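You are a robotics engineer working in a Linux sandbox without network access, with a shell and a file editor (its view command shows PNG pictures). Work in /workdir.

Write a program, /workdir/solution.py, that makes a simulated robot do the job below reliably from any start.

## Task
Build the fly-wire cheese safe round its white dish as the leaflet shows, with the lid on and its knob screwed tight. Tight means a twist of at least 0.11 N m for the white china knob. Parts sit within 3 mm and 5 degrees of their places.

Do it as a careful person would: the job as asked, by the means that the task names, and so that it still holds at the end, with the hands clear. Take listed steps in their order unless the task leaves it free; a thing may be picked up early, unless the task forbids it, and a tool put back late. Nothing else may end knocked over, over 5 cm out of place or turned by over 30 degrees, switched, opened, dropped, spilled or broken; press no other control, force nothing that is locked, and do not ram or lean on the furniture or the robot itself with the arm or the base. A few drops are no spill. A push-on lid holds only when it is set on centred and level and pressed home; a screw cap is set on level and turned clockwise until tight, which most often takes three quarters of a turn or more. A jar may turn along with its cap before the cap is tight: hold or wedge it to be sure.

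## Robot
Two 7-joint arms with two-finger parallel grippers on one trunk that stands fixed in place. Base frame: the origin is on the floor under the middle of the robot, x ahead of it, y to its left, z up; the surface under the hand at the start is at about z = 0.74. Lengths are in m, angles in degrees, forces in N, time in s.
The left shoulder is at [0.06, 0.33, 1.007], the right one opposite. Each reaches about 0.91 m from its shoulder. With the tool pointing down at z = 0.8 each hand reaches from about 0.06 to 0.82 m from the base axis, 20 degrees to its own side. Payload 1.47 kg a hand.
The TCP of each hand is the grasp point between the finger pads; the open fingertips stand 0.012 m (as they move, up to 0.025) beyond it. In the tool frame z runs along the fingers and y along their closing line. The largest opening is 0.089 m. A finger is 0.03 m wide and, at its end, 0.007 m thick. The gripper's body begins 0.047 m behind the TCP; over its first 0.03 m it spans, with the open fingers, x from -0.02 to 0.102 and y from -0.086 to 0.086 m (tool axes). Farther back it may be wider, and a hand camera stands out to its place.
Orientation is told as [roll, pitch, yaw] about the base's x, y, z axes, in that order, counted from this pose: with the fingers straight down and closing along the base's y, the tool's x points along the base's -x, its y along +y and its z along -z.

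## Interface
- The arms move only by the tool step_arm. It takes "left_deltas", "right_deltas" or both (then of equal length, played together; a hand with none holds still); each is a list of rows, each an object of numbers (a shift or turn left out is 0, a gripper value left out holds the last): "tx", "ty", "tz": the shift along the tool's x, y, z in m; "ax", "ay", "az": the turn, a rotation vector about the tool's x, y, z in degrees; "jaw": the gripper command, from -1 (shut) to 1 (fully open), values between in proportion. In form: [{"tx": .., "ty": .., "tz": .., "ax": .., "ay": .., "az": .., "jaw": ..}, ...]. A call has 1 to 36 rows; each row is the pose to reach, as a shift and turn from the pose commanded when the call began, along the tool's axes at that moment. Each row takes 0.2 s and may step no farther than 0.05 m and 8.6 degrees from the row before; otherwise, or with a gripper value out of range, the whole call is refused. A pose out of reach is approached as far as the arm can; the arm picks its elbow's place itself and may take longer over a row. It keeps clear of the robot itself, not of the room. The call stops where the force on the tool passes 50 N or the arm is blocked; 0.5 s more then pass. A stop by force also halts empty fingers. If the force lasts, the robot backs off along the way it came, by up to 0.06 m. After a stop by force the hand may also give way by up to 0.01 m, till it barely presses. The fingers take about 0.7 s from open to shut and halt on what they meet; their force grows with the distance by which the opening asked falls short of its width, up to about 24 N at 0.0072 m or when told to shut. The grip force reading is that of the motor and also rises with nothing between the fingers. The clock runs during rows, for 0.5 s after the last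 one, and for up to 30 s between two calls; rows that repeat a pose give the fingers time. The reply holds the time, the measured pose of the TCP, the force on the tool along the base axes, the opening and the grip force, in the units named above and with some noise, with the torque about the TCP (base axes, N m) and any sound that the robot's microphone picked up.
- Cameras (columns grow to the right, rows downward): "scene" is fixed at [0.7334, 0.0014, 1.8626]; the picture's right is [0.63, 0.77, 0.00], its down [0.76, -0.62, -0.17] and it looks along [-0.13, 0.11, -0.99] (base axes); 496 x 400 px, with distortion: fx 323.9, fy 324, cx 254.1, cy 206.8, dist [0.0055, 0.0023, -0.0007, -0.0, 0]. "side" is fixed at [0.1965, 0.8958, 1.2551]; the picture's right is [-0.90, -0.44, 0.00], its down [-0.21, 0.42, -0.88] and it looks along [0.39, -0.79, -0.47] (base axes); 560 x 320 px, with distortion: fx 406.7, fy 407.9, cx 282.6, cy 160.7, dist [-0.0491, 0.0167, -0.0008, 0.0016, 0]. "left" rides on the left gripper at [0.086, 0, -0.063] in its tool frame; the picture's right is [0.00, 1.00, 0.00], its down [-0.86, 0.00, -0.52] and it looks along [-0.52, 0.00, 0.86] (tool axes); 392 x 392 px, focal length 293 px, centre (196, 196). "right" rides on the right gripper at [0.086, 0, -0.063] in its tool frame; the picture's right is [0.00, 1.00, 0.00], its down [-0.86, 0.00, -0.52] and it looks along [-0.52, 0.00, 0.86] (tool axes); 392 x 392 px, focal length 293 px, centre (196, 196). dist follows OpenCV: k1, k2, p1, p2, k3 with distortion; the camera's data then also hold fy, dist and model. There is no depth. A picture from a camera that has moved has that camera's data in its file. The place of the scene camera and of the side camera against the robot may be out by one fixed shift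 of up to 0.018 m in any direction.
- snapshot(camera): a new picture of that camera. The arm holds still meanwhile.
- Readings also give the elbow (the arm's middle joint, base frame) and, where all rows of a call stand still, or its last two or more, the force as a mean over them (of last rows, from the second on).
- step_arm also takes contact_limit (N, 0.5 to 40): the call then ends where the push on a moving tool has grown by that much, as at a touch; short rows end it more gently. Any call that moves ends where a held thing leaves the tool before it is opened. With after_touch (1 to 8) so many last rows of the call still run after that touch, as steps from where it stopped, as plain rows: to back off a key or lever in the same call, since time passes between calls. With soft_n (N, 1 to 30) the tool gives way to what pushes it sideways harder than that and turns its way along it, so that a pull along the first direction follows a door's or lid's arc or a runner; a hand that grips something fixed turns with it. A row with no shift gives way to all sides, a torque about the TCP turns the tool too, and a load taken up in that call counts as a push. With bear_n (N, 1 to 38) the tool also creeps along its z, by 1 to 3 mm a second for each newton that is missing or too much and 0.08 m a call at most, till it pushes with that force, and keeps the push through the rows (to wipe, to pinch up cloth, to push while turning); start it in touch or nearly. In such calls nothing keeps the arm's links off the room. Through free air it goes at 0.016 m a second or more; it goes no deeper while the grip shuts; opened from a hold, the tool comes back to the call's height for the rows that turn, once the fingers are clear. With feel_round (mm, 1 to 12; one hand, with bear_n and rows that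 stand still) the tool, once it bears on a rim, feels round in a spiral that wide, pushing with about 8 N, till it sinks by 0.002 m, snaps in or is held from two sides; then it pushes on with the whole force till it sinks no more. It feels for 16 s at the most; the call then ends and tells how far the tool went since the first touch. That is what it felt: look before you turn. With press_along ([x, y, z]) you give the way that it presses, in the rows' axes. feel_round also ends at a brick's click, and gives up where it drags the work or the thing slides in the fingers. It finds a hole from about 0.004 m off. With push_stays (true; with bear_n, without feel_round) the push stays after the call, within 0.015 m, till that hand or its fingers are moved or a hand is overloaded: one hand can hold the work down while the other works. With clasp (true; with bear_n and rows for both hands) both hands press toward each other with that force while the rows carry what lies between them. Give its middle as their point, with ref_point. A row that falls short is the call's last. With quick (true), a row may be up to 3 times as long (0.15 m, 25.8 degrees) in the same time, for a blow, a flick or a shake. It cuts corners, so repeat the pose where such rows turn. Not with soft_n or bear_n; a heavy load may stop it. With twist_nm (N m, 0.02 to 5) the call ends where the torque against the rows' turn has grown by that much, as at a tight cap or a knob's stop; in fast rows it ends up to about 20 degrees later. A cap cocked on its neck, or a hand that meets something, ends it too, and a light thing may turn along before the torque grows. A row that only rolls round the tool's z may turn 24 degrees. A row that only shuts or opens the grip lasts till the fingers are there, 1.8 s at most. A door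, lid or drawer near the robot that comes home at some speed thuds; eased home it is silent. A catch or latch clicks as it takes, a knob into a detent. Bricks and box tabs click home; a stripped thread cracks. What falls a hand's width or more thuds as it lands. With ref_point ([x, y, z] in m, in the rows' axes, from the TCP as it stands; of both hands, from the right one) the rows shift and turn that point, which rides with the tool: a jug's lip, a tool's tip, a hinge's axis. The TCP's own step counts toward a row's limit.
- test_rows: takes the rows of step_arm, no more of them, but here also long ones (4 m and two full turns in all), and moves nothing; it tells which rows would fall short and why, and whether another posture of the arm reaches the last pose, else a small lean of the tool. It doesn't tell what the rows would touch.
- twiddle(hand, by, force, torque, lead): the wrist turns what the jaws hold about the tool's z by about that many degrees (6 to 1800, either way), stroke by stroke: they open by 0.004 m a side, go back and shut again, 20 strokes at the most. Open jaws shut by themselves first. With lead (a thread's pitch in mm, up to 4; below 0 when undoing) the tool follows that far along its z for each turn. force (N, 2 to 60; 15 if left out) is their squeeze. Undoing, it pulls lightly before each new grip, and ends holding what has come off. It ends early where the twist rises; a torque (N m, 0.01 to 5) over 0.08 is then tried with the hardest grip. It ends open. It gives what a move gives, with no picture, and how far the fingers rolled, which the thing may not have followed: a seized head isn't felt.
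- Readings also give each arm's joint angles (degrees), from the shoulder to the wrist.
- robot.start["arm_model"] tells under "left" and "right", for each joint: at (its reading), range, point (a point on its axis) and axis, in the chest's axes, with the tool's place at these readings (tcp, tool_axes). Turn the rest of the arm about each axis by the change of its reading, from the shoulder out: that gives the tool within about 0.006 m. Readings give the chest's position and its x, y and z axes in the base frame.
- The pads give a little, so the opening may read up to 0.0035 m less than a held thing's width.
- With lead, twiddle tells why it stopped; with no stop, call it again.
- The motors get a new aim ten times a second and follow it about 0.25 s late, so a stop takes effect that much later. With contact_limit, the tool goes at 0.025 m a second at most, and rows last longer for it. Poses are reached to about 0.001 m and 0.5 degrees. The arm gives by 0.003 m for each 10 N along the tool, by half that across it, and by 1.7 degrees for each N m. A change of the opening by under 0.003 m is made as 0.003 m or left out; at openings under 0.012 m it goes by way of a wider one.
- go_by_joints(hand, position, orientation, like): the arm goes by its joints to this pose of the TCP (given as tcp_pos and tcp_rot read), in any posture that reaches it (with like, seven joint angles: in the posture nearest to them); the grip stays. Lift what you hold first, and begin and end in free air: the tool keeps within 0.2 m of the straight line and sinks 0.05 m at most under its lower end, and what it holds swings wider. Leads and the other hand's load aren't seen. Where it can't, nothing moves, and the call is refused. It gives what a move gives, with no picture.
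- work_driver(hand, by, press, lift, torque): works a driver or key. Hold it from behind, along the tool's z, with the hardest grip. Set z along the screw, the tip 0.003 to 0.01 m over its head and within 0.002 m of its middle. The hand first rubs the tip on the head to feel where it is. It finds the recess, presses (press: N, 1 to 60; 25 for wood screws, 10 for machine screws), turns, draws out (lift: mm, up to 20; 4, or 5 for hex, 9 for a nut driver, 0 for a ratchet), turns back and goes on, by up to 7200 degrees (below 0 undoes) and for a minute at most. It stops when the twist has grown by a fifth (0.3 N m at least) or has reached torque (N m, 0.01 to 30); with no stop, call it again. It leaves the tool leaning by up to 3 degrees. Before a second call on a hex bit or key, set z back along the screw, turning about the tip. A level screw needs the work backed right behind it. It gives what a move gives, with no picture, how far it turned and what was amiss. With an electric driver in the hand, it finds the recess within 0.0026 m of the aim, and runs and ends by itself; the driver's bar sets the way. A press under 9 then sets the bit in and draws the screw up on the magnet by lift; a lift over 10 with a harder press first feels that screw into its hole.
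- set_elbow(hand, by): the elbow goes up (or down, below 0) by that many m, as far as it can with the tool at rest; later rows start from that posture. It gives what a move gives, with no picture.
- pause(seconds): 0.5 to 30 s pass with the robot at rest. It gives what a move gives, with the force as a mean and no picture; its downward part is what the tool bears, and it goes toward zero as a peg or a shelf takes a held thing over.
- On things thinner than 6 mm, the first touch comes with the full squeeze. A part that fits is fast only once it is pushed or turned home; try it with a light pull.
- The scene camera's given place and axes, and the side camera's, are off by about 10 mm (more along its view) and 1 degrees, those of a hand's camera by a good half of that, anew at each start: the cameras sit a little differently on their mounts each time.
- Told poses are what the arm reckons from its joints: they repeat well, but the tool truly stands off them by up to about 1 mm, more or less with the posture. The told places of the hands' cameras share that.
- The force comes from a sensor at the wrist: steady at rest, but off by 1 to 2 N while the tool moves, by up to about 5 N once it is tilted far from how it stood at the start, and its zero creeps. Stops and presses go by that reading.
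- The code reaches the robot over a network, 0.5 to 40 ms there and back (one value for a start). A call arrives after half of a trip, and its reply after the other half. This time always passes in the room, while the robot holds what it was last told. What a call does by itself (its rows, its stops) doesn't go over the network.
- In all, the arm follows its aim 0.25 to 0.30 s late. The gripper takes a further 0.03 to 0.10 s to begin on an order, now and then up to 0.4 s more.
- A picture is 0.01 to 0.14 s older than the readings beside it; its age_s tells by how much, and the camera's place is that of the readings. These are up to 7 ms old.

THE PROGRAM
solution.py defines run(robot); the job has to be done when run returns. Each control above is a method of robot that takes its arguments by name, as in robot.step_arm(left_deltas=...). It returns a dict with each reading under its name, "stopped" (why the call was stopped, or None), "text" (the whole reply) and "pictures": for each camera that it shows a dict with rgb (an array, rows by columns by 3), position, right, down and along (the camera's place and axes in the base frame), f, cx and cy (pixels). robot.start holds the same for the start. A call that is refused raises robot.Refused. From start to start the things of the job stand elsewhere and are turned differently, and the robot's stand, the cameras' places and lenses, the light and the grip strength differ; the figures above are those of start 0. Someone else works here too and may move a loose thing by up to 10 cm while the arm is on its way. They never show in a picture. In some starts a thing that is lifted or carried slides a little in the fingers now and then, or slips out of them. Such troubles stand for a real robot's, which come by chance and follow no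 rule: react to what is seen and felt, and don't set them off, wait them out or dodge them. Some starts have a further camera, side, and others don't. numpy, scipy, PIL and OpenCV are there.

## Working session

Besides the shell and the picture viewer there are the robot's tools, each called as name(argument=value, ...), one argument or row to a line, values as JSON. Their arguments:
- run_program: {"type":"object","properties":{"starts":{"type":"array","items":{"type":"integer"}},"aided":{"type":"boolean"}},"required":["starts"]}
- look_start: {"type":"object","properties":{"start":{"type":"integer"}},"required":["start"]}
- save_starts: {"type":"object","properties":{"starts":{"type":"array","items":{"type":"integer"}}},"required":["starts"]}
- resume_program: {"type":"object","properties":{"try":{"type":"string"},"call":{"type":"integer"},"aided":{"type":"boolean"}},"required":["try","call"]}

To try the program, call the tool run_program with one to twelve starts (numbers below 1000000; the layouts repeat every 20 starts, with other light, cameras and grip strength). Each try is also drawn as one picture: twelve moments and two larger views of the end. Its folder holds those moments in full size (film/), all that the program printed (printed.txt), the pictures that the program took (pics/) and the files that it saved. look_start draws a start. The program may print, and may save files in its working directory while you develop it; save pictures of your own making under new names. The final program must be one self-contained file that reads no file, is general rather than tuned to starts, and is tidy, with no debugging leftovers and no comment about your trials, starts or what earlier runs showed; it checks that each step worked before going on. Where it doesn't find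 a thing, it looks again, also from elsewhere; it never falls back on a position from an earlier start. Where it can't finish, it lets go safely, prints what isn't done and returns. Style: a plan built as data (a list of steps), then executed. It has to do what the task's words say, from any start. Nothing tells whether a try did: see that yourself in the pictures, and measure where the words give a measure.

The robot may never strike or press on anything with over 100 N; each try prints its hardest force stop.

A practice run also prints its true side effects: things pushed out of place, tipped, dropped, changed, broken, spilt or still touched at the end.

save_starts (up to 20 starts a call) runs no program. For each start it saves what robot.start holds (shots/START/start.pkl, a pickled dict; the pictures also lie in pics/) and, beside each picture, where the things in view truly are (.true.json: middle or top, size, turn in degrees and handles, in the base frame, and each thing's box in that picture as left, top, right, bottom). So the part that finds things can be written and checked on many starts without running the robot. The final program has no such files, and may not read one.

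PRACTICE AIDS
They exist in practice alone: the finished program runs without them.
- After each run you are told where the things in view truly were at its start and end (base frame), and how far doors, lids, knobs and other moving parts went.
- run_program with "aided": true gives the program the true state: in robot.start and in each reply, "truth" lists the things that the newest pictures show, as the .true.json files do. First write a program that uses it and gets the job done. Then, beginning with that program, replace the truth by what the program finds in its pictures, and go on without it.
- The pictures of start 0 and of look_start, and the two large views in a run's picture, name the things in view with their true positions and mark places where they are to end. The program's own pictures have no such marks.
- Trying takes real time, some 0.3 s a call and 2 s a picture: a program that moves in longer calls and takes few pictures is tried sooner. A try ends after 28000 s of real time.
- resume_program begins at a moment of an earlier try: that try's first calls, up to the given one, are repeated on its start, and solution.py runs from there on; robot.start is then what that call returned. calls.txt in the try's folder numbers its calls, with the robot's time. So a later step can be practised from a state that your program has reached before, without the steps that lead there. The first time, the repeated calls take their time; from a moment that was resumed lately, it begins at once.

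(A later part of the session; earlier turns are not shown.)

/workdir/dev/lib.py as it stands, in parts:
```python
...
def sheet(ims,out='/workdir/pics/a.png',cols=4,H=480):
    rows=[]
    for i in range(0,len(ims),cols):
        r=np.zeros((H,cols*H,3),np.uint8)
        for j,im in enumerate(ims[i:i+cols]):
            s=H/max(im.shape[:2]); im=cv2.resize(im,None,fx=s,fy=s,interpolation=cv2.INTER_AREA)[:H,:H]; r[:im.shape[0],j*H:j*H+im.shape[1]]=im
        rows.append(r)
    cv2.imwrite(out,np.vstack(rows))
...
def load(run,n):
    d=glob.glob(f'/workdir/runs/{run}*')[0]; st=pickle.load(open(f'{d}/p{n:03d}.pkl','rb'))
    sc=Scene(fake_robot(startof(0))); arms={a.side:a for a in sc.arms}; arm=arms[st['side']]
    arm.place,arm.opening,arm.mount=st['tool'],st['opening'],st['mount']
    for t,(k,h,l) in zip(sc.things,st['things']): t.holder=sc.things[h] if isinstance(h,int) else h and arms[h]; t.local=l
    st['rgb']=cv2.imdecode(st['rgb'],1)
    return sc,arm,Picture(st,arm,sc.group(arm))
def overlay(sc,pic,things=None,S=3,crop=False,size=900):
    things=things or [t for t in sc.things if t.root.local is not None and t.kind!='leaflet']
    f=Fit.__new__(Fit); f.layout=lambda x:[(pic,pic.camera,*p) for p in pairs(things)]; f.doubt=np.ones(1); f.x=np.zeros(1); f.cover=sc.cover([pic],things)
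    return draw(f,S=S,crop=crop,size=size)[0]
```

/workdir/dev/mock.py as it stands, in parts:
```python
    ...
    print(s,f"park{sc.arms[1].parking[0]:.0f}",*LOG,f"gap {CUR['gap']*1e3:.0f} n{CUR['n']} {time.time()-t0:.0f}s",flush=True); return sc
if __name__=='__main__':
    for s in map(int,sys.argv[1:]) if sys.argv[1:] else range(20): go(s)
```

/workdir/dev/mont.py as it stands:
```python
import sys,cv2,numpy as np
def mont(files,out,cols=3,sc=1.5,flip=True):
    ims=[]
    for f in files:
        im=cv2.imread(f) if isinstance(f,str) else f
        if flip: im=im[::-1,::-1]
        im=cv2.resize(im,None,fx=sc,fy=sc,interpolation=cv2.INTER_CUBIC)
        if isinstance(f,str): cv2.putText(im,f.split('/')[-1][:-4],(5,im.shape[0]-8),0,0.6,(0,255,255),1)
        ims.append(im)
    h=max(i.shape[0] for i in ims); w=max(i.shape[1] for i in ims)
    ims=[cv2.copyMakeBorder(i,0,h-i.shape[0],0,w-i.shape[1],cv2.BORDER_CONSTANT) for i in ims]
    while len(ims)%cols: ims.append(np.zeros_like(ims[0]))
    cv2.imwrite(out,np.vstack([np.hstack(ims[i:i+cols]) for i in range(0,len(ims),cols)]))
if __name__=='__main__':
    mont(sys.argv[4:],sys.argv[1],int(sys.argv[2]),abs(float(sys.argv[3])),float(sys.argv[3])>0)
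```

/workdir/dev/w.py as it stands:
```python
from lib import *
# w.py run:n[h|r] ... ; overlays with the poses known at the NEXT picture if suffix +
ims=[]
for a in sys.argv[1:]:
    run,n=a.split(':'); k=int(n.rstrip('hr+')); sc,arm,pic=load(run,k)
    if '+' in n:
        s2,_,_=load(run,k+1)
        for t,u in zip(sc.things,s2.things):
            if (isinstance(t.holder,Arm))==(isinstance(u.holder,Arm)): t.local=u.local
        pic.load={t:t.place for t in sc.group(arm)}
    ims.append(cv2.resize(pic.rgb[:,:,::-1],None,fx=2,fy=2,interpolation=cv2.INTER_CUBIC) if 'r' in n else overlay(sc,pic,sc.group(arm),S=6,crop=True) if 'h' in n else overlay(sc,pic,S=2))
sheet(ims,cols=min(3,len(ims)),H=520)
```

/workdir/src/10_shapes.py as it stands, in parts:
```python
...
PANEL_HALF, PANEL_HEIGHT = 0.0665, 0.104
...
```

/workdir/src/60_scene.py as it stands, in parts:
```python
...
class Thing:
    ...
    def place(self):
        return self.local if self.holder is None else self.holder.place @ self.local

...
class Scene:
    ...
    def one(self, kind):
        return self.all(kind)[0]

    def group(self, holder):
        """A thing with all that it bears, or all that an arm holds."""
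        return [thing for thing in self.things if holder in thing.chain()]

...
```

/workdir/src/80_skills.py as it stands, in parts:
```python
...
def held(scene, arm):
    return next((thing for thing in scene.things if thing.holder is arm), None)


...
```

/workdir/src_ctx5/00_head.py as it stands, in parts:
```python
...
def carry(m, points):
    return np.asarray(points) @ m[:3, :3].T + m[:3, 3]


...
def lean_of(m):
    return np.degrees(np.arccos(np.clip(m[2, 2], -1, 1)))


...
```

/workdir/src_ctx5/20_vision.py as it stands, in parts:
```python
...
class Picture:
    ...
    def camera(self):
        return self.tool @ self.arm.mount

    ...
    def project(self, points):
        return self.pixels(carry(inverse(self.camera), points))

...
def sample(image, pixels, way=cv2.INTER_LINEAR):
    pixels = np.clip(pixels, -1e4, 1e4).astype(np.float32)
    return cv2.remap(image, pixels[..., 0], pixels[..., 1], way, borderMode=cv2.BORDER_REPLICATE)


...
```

```bash
cd /workdir/runs && for x in "56 panel.4" "57 panel.1" "58 panel.1" "60 panel.4" "55 put.the.lid" "58 put.the.lid"; do set -- $x; echo "-- $x"; sed -n "/== .*$2/,/lower/p" 020_start$1/log.txt | sed '/lower/q' | grep -v "stop\|==" | awk '{k=$2 $3; if (k!=p && NR>1) print l; p=k; l=$0} END{print l}' | cut -c5-110; done
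```

```text
-- 56 panel.4
   p51 panel_rack 0.91/256 [-0.8  0.2  0. ] 0.9 0.9
  take panel left tilt 15 w=5.9 at [761.8 170.1] q=[  8.  53.  -1.  59.  16.  64. 103.]
   p52 panel@hand 0.76/127 [-1.5  0.  -0.   0.1]
   p53 base 0.91/597 [ 0.1  0.5 -0.1] 1.0 0.9 0.9 0.8 0.9 0.9 0.9 1.0
   p53 panel@hand 0.81/142 [-0.  -0.   0.   0.2 -0. ]
   p53 base/post 0.88/123 [-0. -0.] 0.8 0.9
   p54 panel@hand 0.80/141 [ 0.  -1.6 -0.1 -1.7 -0. ]
   p54 base/post 0.91/113 [-0.2  0.1] 0.9 0.9
  lower above 105.7 err [  0.5   0.1 105.7  -0.1  -0.1  -0. ] F [-0.1 -0.3  0.7]
-- 57 panel.1
   p36 panel_rack 0.72/470 [-0.5 -0.2 -0. ] 0.9 0.9 0.5 0.7 0.8
  take panel left tilt 15 w=6.0 at [599.3 135.9] q=[ 12.  24.   1. 106.  20.  48.  89.]
   p37 panel@hand 0.85/130 [-0.6 -0.  -0.1  0.2]
   p38 base 0.92/432 [-0.2  0.4  0. ] 1.0 0.9 0.7 1.0 0.7
   p38 panel@hand 0.77/144 [-0.1  0.   0.1  0.  -0.1]
   p38 base/post 0.73/91 [-0.2 -0.2] 0.7 0.7
   p39 panel@hand 0.88/144 [ 0.   0.  -0.1  0.1 -0. ]
   p39 base/post 0.80/84 [-0.8 -0.1] 0.8 0.8
  lower above 105.3 err [  0.2  -0.1 105.3  -0.    0.1   0. ] F [0.1 0.1 0.9]
-- 58 panel.1
   p44 panel_rack 0.58/454 [0.7 0.1 0.1] 0.9 0.8 0.2 0.5 0.9
  take panel left tilt 15 w=5.9 at [604.8 220.5] q=[ 18.  31.   0.  94. -15.  64. -52.]
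   p45 panel@hand 0.93/126 [-2.1  0.1 -0.1 -0.1]
   p46 base 0.94/455 [0.3 0.3 0.1] 1.0 1.0 0.6 0.9 1.0
   p46 panel@hand 0.77/141 [-0.1 -1.2  0.  -1.2  0. ]
   p46 base/post 0.82/95 [-0.  0.] 0.6 0.9
   p47 panel@hand 0.79/141 [-0.  -1.8  0.  -1.6  0.1]
   p47 base/post 0.66/110 [ 0.  -0.5] 0.3 0.9
  lower above 105.5 err [ -0.4  -0.1 105.5   0.   -0.1   0.1] F [-1.1 -0.4 -0.2]
-- 60 panel.4
   p51 panel_rack 0.87/252 [ 0.2 -0.1 -0. ] 0.9 0.9
  take panel left tilt 15 w=6.0 at [779.2 285.7] q=[ -2.  53.  -1.  59.  17.  64. 102.]
   p52 panel@hand 0.61/129 [ 0.4 -0.4  0.5  0. ]
   p53 base 0.79/615 [-0.1 -0.2  0.2] 0.9 0.8 0.8 0.8 0.6 0.7 0.8
   p53 panel@hand 0.68/144 [ 0.1 -1.3 -0.2 -1.4 -0. ]
   p53 base/post 0.82/207 [-0.1  0.3] 0.8 0.8
   p54 panel@hand 0.72/143 [-0.1 -0.5  0.2  0.4  0. ]
   p54 base/post 0.56/109 [0.1 0.2] 0.7 0.4
  lower above 105.0 err [ -0.6   0.5 105.    0.1   0.1   0.1] F [ 0.2 -0.3  0.6]
-- 55 put.the.lid
   p65 lid 0.58/112 [-2.4 -0.8  0.5]
  take lid right tilt 0 w=24.1 at [ 736. -210.] q=[10. 56.  1. 63. -1. 61. 15.]
   p66 lid@hand 0.45/81 [-1.   0.1 -0.1 -1. ]
   p67 base 0.80/112 [-1.3  0.7  0. ] 0.9 0.7
   p67 lid@hand 0.38/105 [ 0.4 -2.  -0.7  1.4  1.8]
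   p67 base/frame 0.73/66 [ 0.  -0.1]
   p68 lid@hand 0.17/134 [ 0.9 12.5 -0.7  1.8  1. ]
   p68 base/frame 0.00/0 [0. 0.]
  lower above 9.2 err [ 0.3 -0.1  9.2  0.1 -0.3  0.3] F [-0.3  0.   0.6]
-- 58 put.the.lid
   p119 lid 0.76/181 [-0.7 -0.6  0. ]
  take lid right tilt 20 w=23.8 at [ 786.7 -197.2] q=[  6.  58.  -0.  62.  22.  49. 113.]
   p120 lid@hand 0.48/110 [-3.6 -0.4  0.4  0.4]
   p121 base 0.69/63 [-1.  -0.1  0.3] 0.9
   p121 lid@hand 0.40/131 [-0.1  7.3 -0.2 -5.9 -2. ]
   p121 base/frame 0.86/50 [0. 0.]
   p122 lid@hand 0.32/90 [ 0.1 11.   2.3 -7.2 -3.3]
   p122 base/frame 0.92/12 [ 0. -0.]
  lower above 6.2 err [ 0.4  0.6  6.2  0.1  0.  -0.1] F [ 0.5 -0.2  0.9]
```

```bash
cd /workdir/dev && python3 w.py 020_start56:54+ 020_start57:39+ 020_start58:47+ 020_start60:54+ 020_start55:67+ 020_start58:121+
```

```text
(no output)
```

View /workdir/pics/a.png

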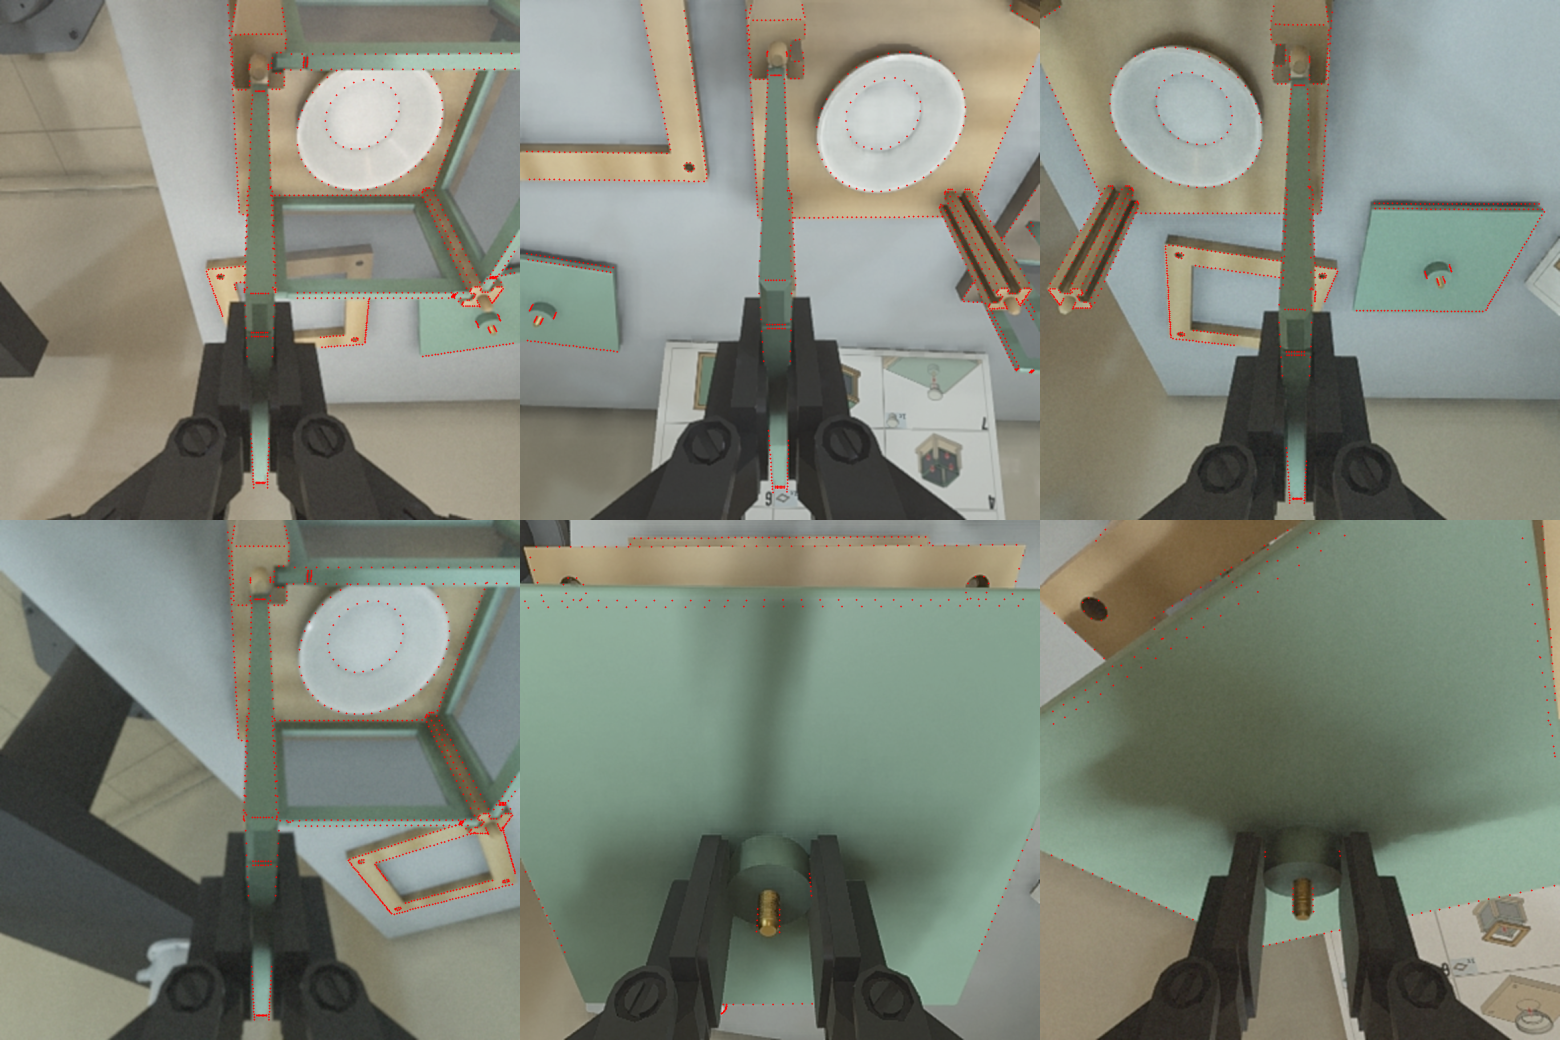

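```bash
cd /workdir/dev && cat z.py; cat > z2.py <<'EOF'
from lib import *
ims=[]
for a in sys.argv[1:]:
    run,n=a.split(':'); k=int(n); sc,arm,pic=load(run,k); s2,_,_=load(run,k+1); th=sc.group(arm)[0]; i=sc.things.index(th)
    if isinstance(s2.things[i].holder,Arm): th.local=s2.things[i].local; pic.load={th:th.place}
    sc.one('base').local=s2.one('base').local
    ends=carry(th.place,[[PANEL_HALF,0,0],[-PANEL_HALF,0,0]]); e=ends[np.argmin(np.linalg.norm(ends-pic.camera[:3,3],axis=1))]
    c=pic.project(e[None])[0]; S=8; im=overlay(sc,pic,S=S,size=9999); x,y=(c*S).astype(int); h=24*S
    raw=cv2.resize((255*(pic.rgb[:,:,::-1]/255.)**.75).astype(np.uint8),None,fx=S,fy=S,interpolation=cv2.INTER_CUBIC)
    ims.append(im[max(0,y-h):y+h,x-h:x+h])
sheet(ims,cols=4,H=384)
EOF
python3 z2.py 020_start56:54 020_start57:39 020_start58:47 020_start60:54 020_start54:39 020_start54:41 020_start54:43 020_start54:45
```

```text
from lib import *
# zoom on the held panel's near bottom corner and near top corner: run:n ...
ims=[]
for a in sys.argv[1:]:
    run,n=a.split(':'); sc,arm,pic=load(run,int(n)); t=held(sc,arm)
    sg=np.sign(t.local[0,0]); S=8
    ov=overlay(sc,pic,S=S,size=1e5)
    for z,h in ((0,22),(PANEL_HEIGHT,36)):
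        c=pic.project(carry(t.place,[sg*(PANEL_HALF-.007*(z>0)),0,z])); x,y=((c+.5)*S).astype(int); h*=S
        ims.append(np.pad(ov,((400,400),(400,400),(0,0)))[y+400-h:y+400+h,x+400-h:x+400+h])
    print(a,'local',(t.local[:3,3]*1e3).round(1),'mount',((inverse(MOUNT)@arm.mount)[:3,3]*1e3).round(1))
sheet(ims[0::2]+ims[1::2],cols=len(ims)//2,H=330)
```

View /workdir/pics/a.png

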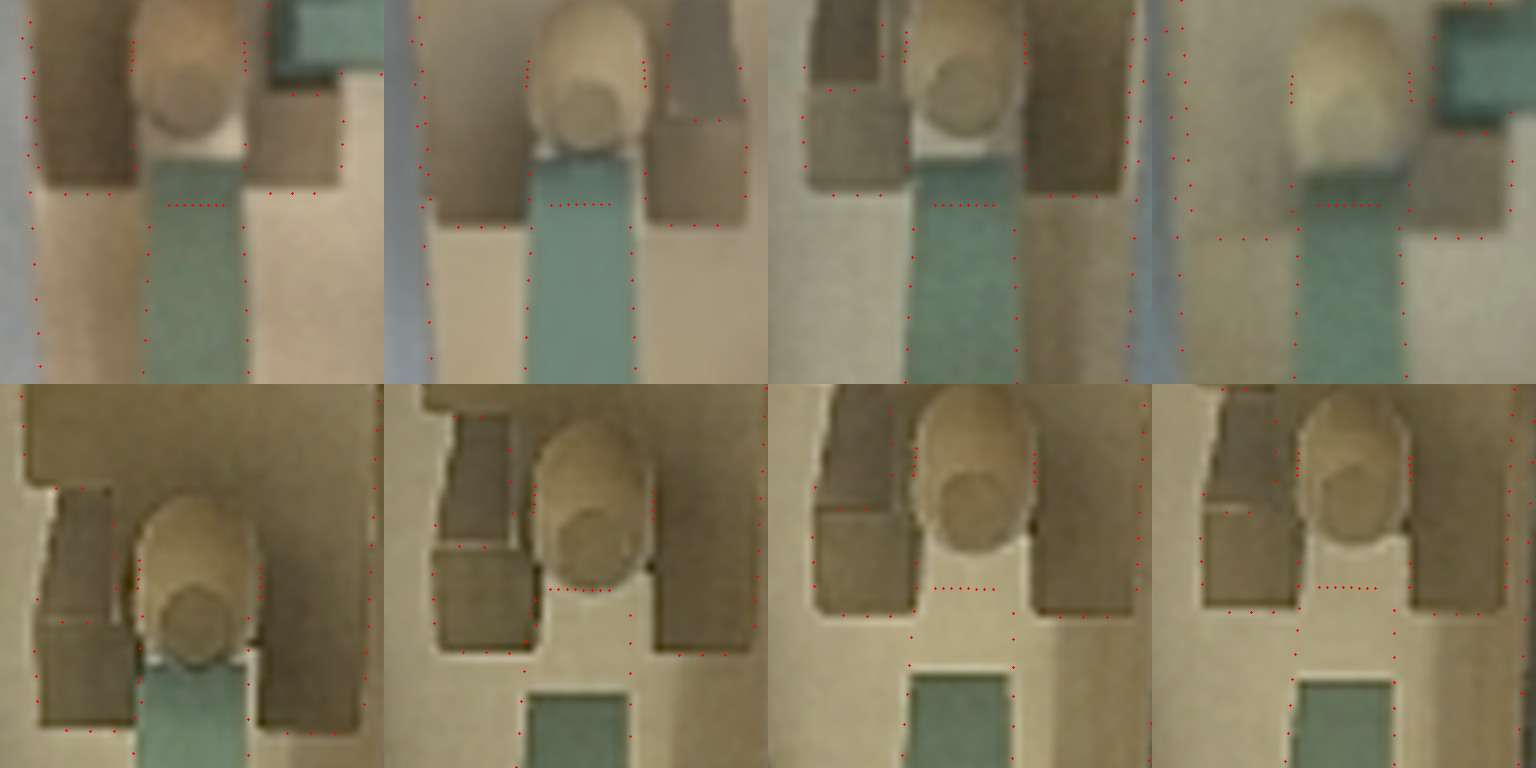

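```bash
cd /workdir/dev && cat > t16.py <<'EOF'
from lib import *
import re
def holds(pattern,kind):
    for d in sorted(glob.glob(f'/workdir/runs/{pattern}*')):
        run=d.split('/')[-1]; cur=[]
        for f in sorted(glob.glob(d+'/p*.pkl')):
            st=pickle.load(open(f,'rb')); h=[k for k,h,l in st['things'] if isinstance(h,str)]
            if h==[kind]: cur.append(int(f[-7:-4]))
            elif cur: yield run,cur; cur=[]
        if cur: yield run,cur
def strip(pic,place,sg):
    s=np.arange(-12,104,.25)/1e3; t=np.r_[np.arange(0,25,.25),np.arange(115,145,.25)]/1e3; y=np.arange(-5,5,.4)/1e3
    s=np.r_[s[:100],s[-60:]]
    P=np.concatenate([np.stack(np.broadcast_arrays(sg*PANEL_HALF,y[:,None],s),-1),np.stack(np.broadcast_arrays(sg*(PANEL_HALF-t),y[:,None],PANEL_HEIGHT),-1)],1)
    im=sample((255*(pic.rgb[:,:,::-1]/255.)**.7).astype(np.uint8),pic.project(carry(place,P)),cv2.INTER_CUBIC).copy()
    for c in (48+5.6,160-5.6,160+4*12.4,260+4*(133-115)): im[:5,int(c)]=(0,0,255); im[-5:,int(c)]=(0,0,255)
    im[:,100]=0; im[:,260]=0
    return im
if __name__=='__main__':
    rows=[]
    for run,ns in holds('020','panel'):
        sc,arm,pic=load(run,ns[0]); nom=held(sc,arm).local; tilt=180-lean_of(nom); sg=np.sign(nom[0,0])
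        if tilt<5 and len(rows)%4: continue
        r=[]
        for n in ns[:3]:
            sc,arm,pic=load(run,n); r.append(strip(pic,arm.place@nom,sg)); r.append(np.zeros((25,8,3),np.uint8))
        lab=np.zeros((25,130,3),np.uint8); cv2.putText(lab,f"{run[-2:]}:{ns[0]} t{tilt:.0f} n{len(ns)}",(2,18),0,.5,(255,255,255)); rows.append(np.pad(np.hstack([lab]+r),((0,3),(0,0),(0,0))))
    im=np.vstack(rows); cv2.imwrite('/workdir/pics/a.png',cv2.resize(im,None,fx=1.25,fy=1.25,interpolation=cv2.INTER_NEAREST))
EOF
python3 t16.py
```

```text
(no output)
```

View /workdir/pics/a.png

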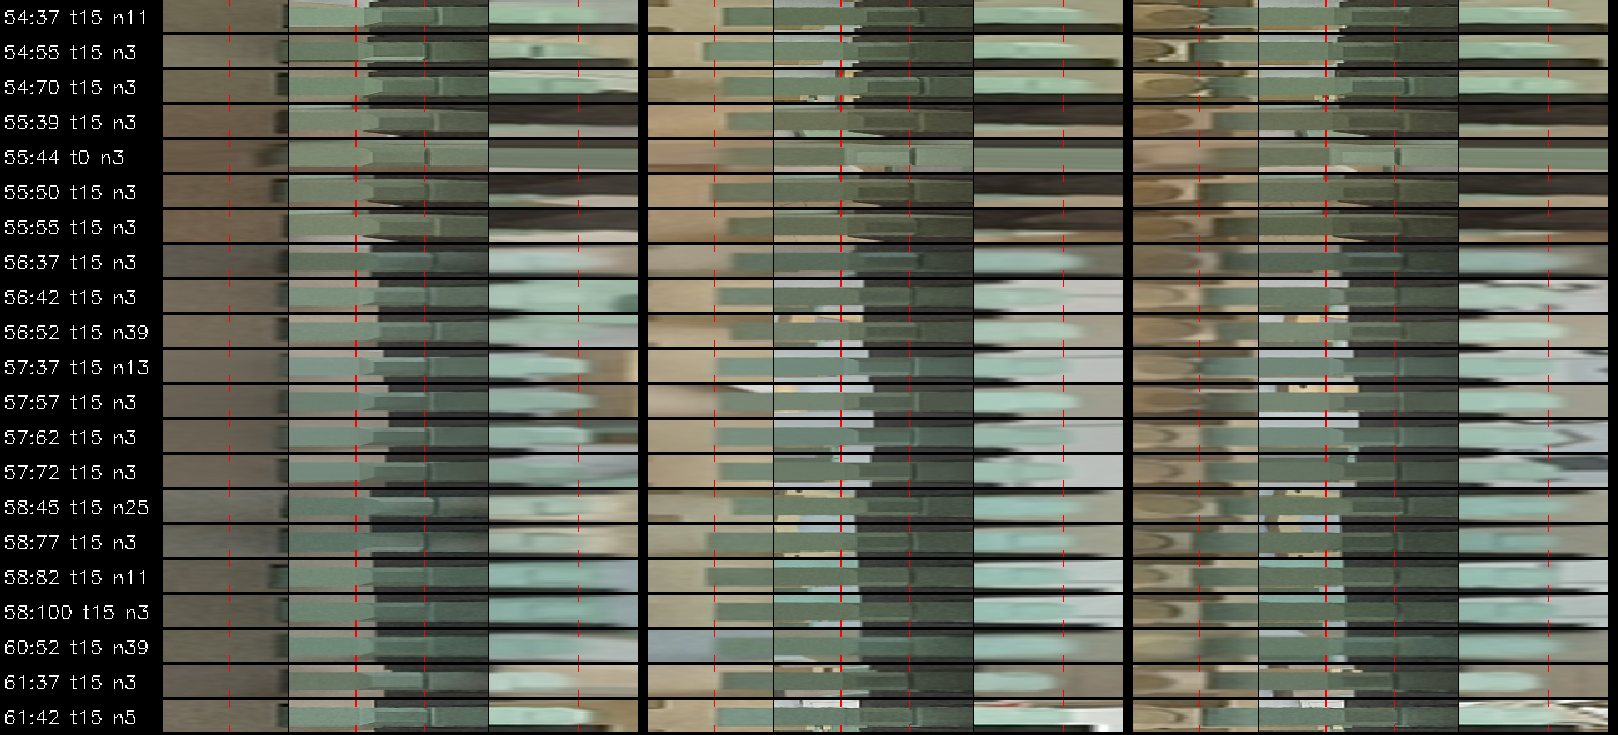

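```bash
cd /workdir/dev && python3 w.py 020_start55:65+ 020_start55:66 020_start55:66+ 020_start58:119+ 020_start58:120 020_start58:120+; grep -h "lid@hand" ../runs/020*/log.txt | awk '{k=$2; if (k!=p && NR>1) printf "%s ", l; p=k; l=$2":"$4} END{print l}'
```

```text
p80:0.86/69 p81:0.95/44 p82:0.91/51 p66:0.45/81 p67:0.38/105 p68:0.17/134 p69:0.14/163 p70:0.16/131 p71:0.19/164 p72:0.18/96 p73:0.18/152 p74:0.24/88 p75:0.37/107 p83:0.44/81 p84:0.69/77 p85:0.61/78 p82:0.64/120 p83:0.66/118 p84:0.63/118 p85:0.69/117 p86:0.69/117 p120:0.48/110 p121:0.40/131 p122:0.32/90 p123:0.44/128 p124:0.55/116 p125:0.52/112 p126:0.49/119 p127:0.54/107 p128:0.45/108 p129:0.44/124 p137:0.79/98 p138:0.66/104 p139:0.72/110 p60:0.65/55 p61:0.93/58 p62:0.87/57 p64:0.98/101 p65:0.79/92 p66:0.67/104
```

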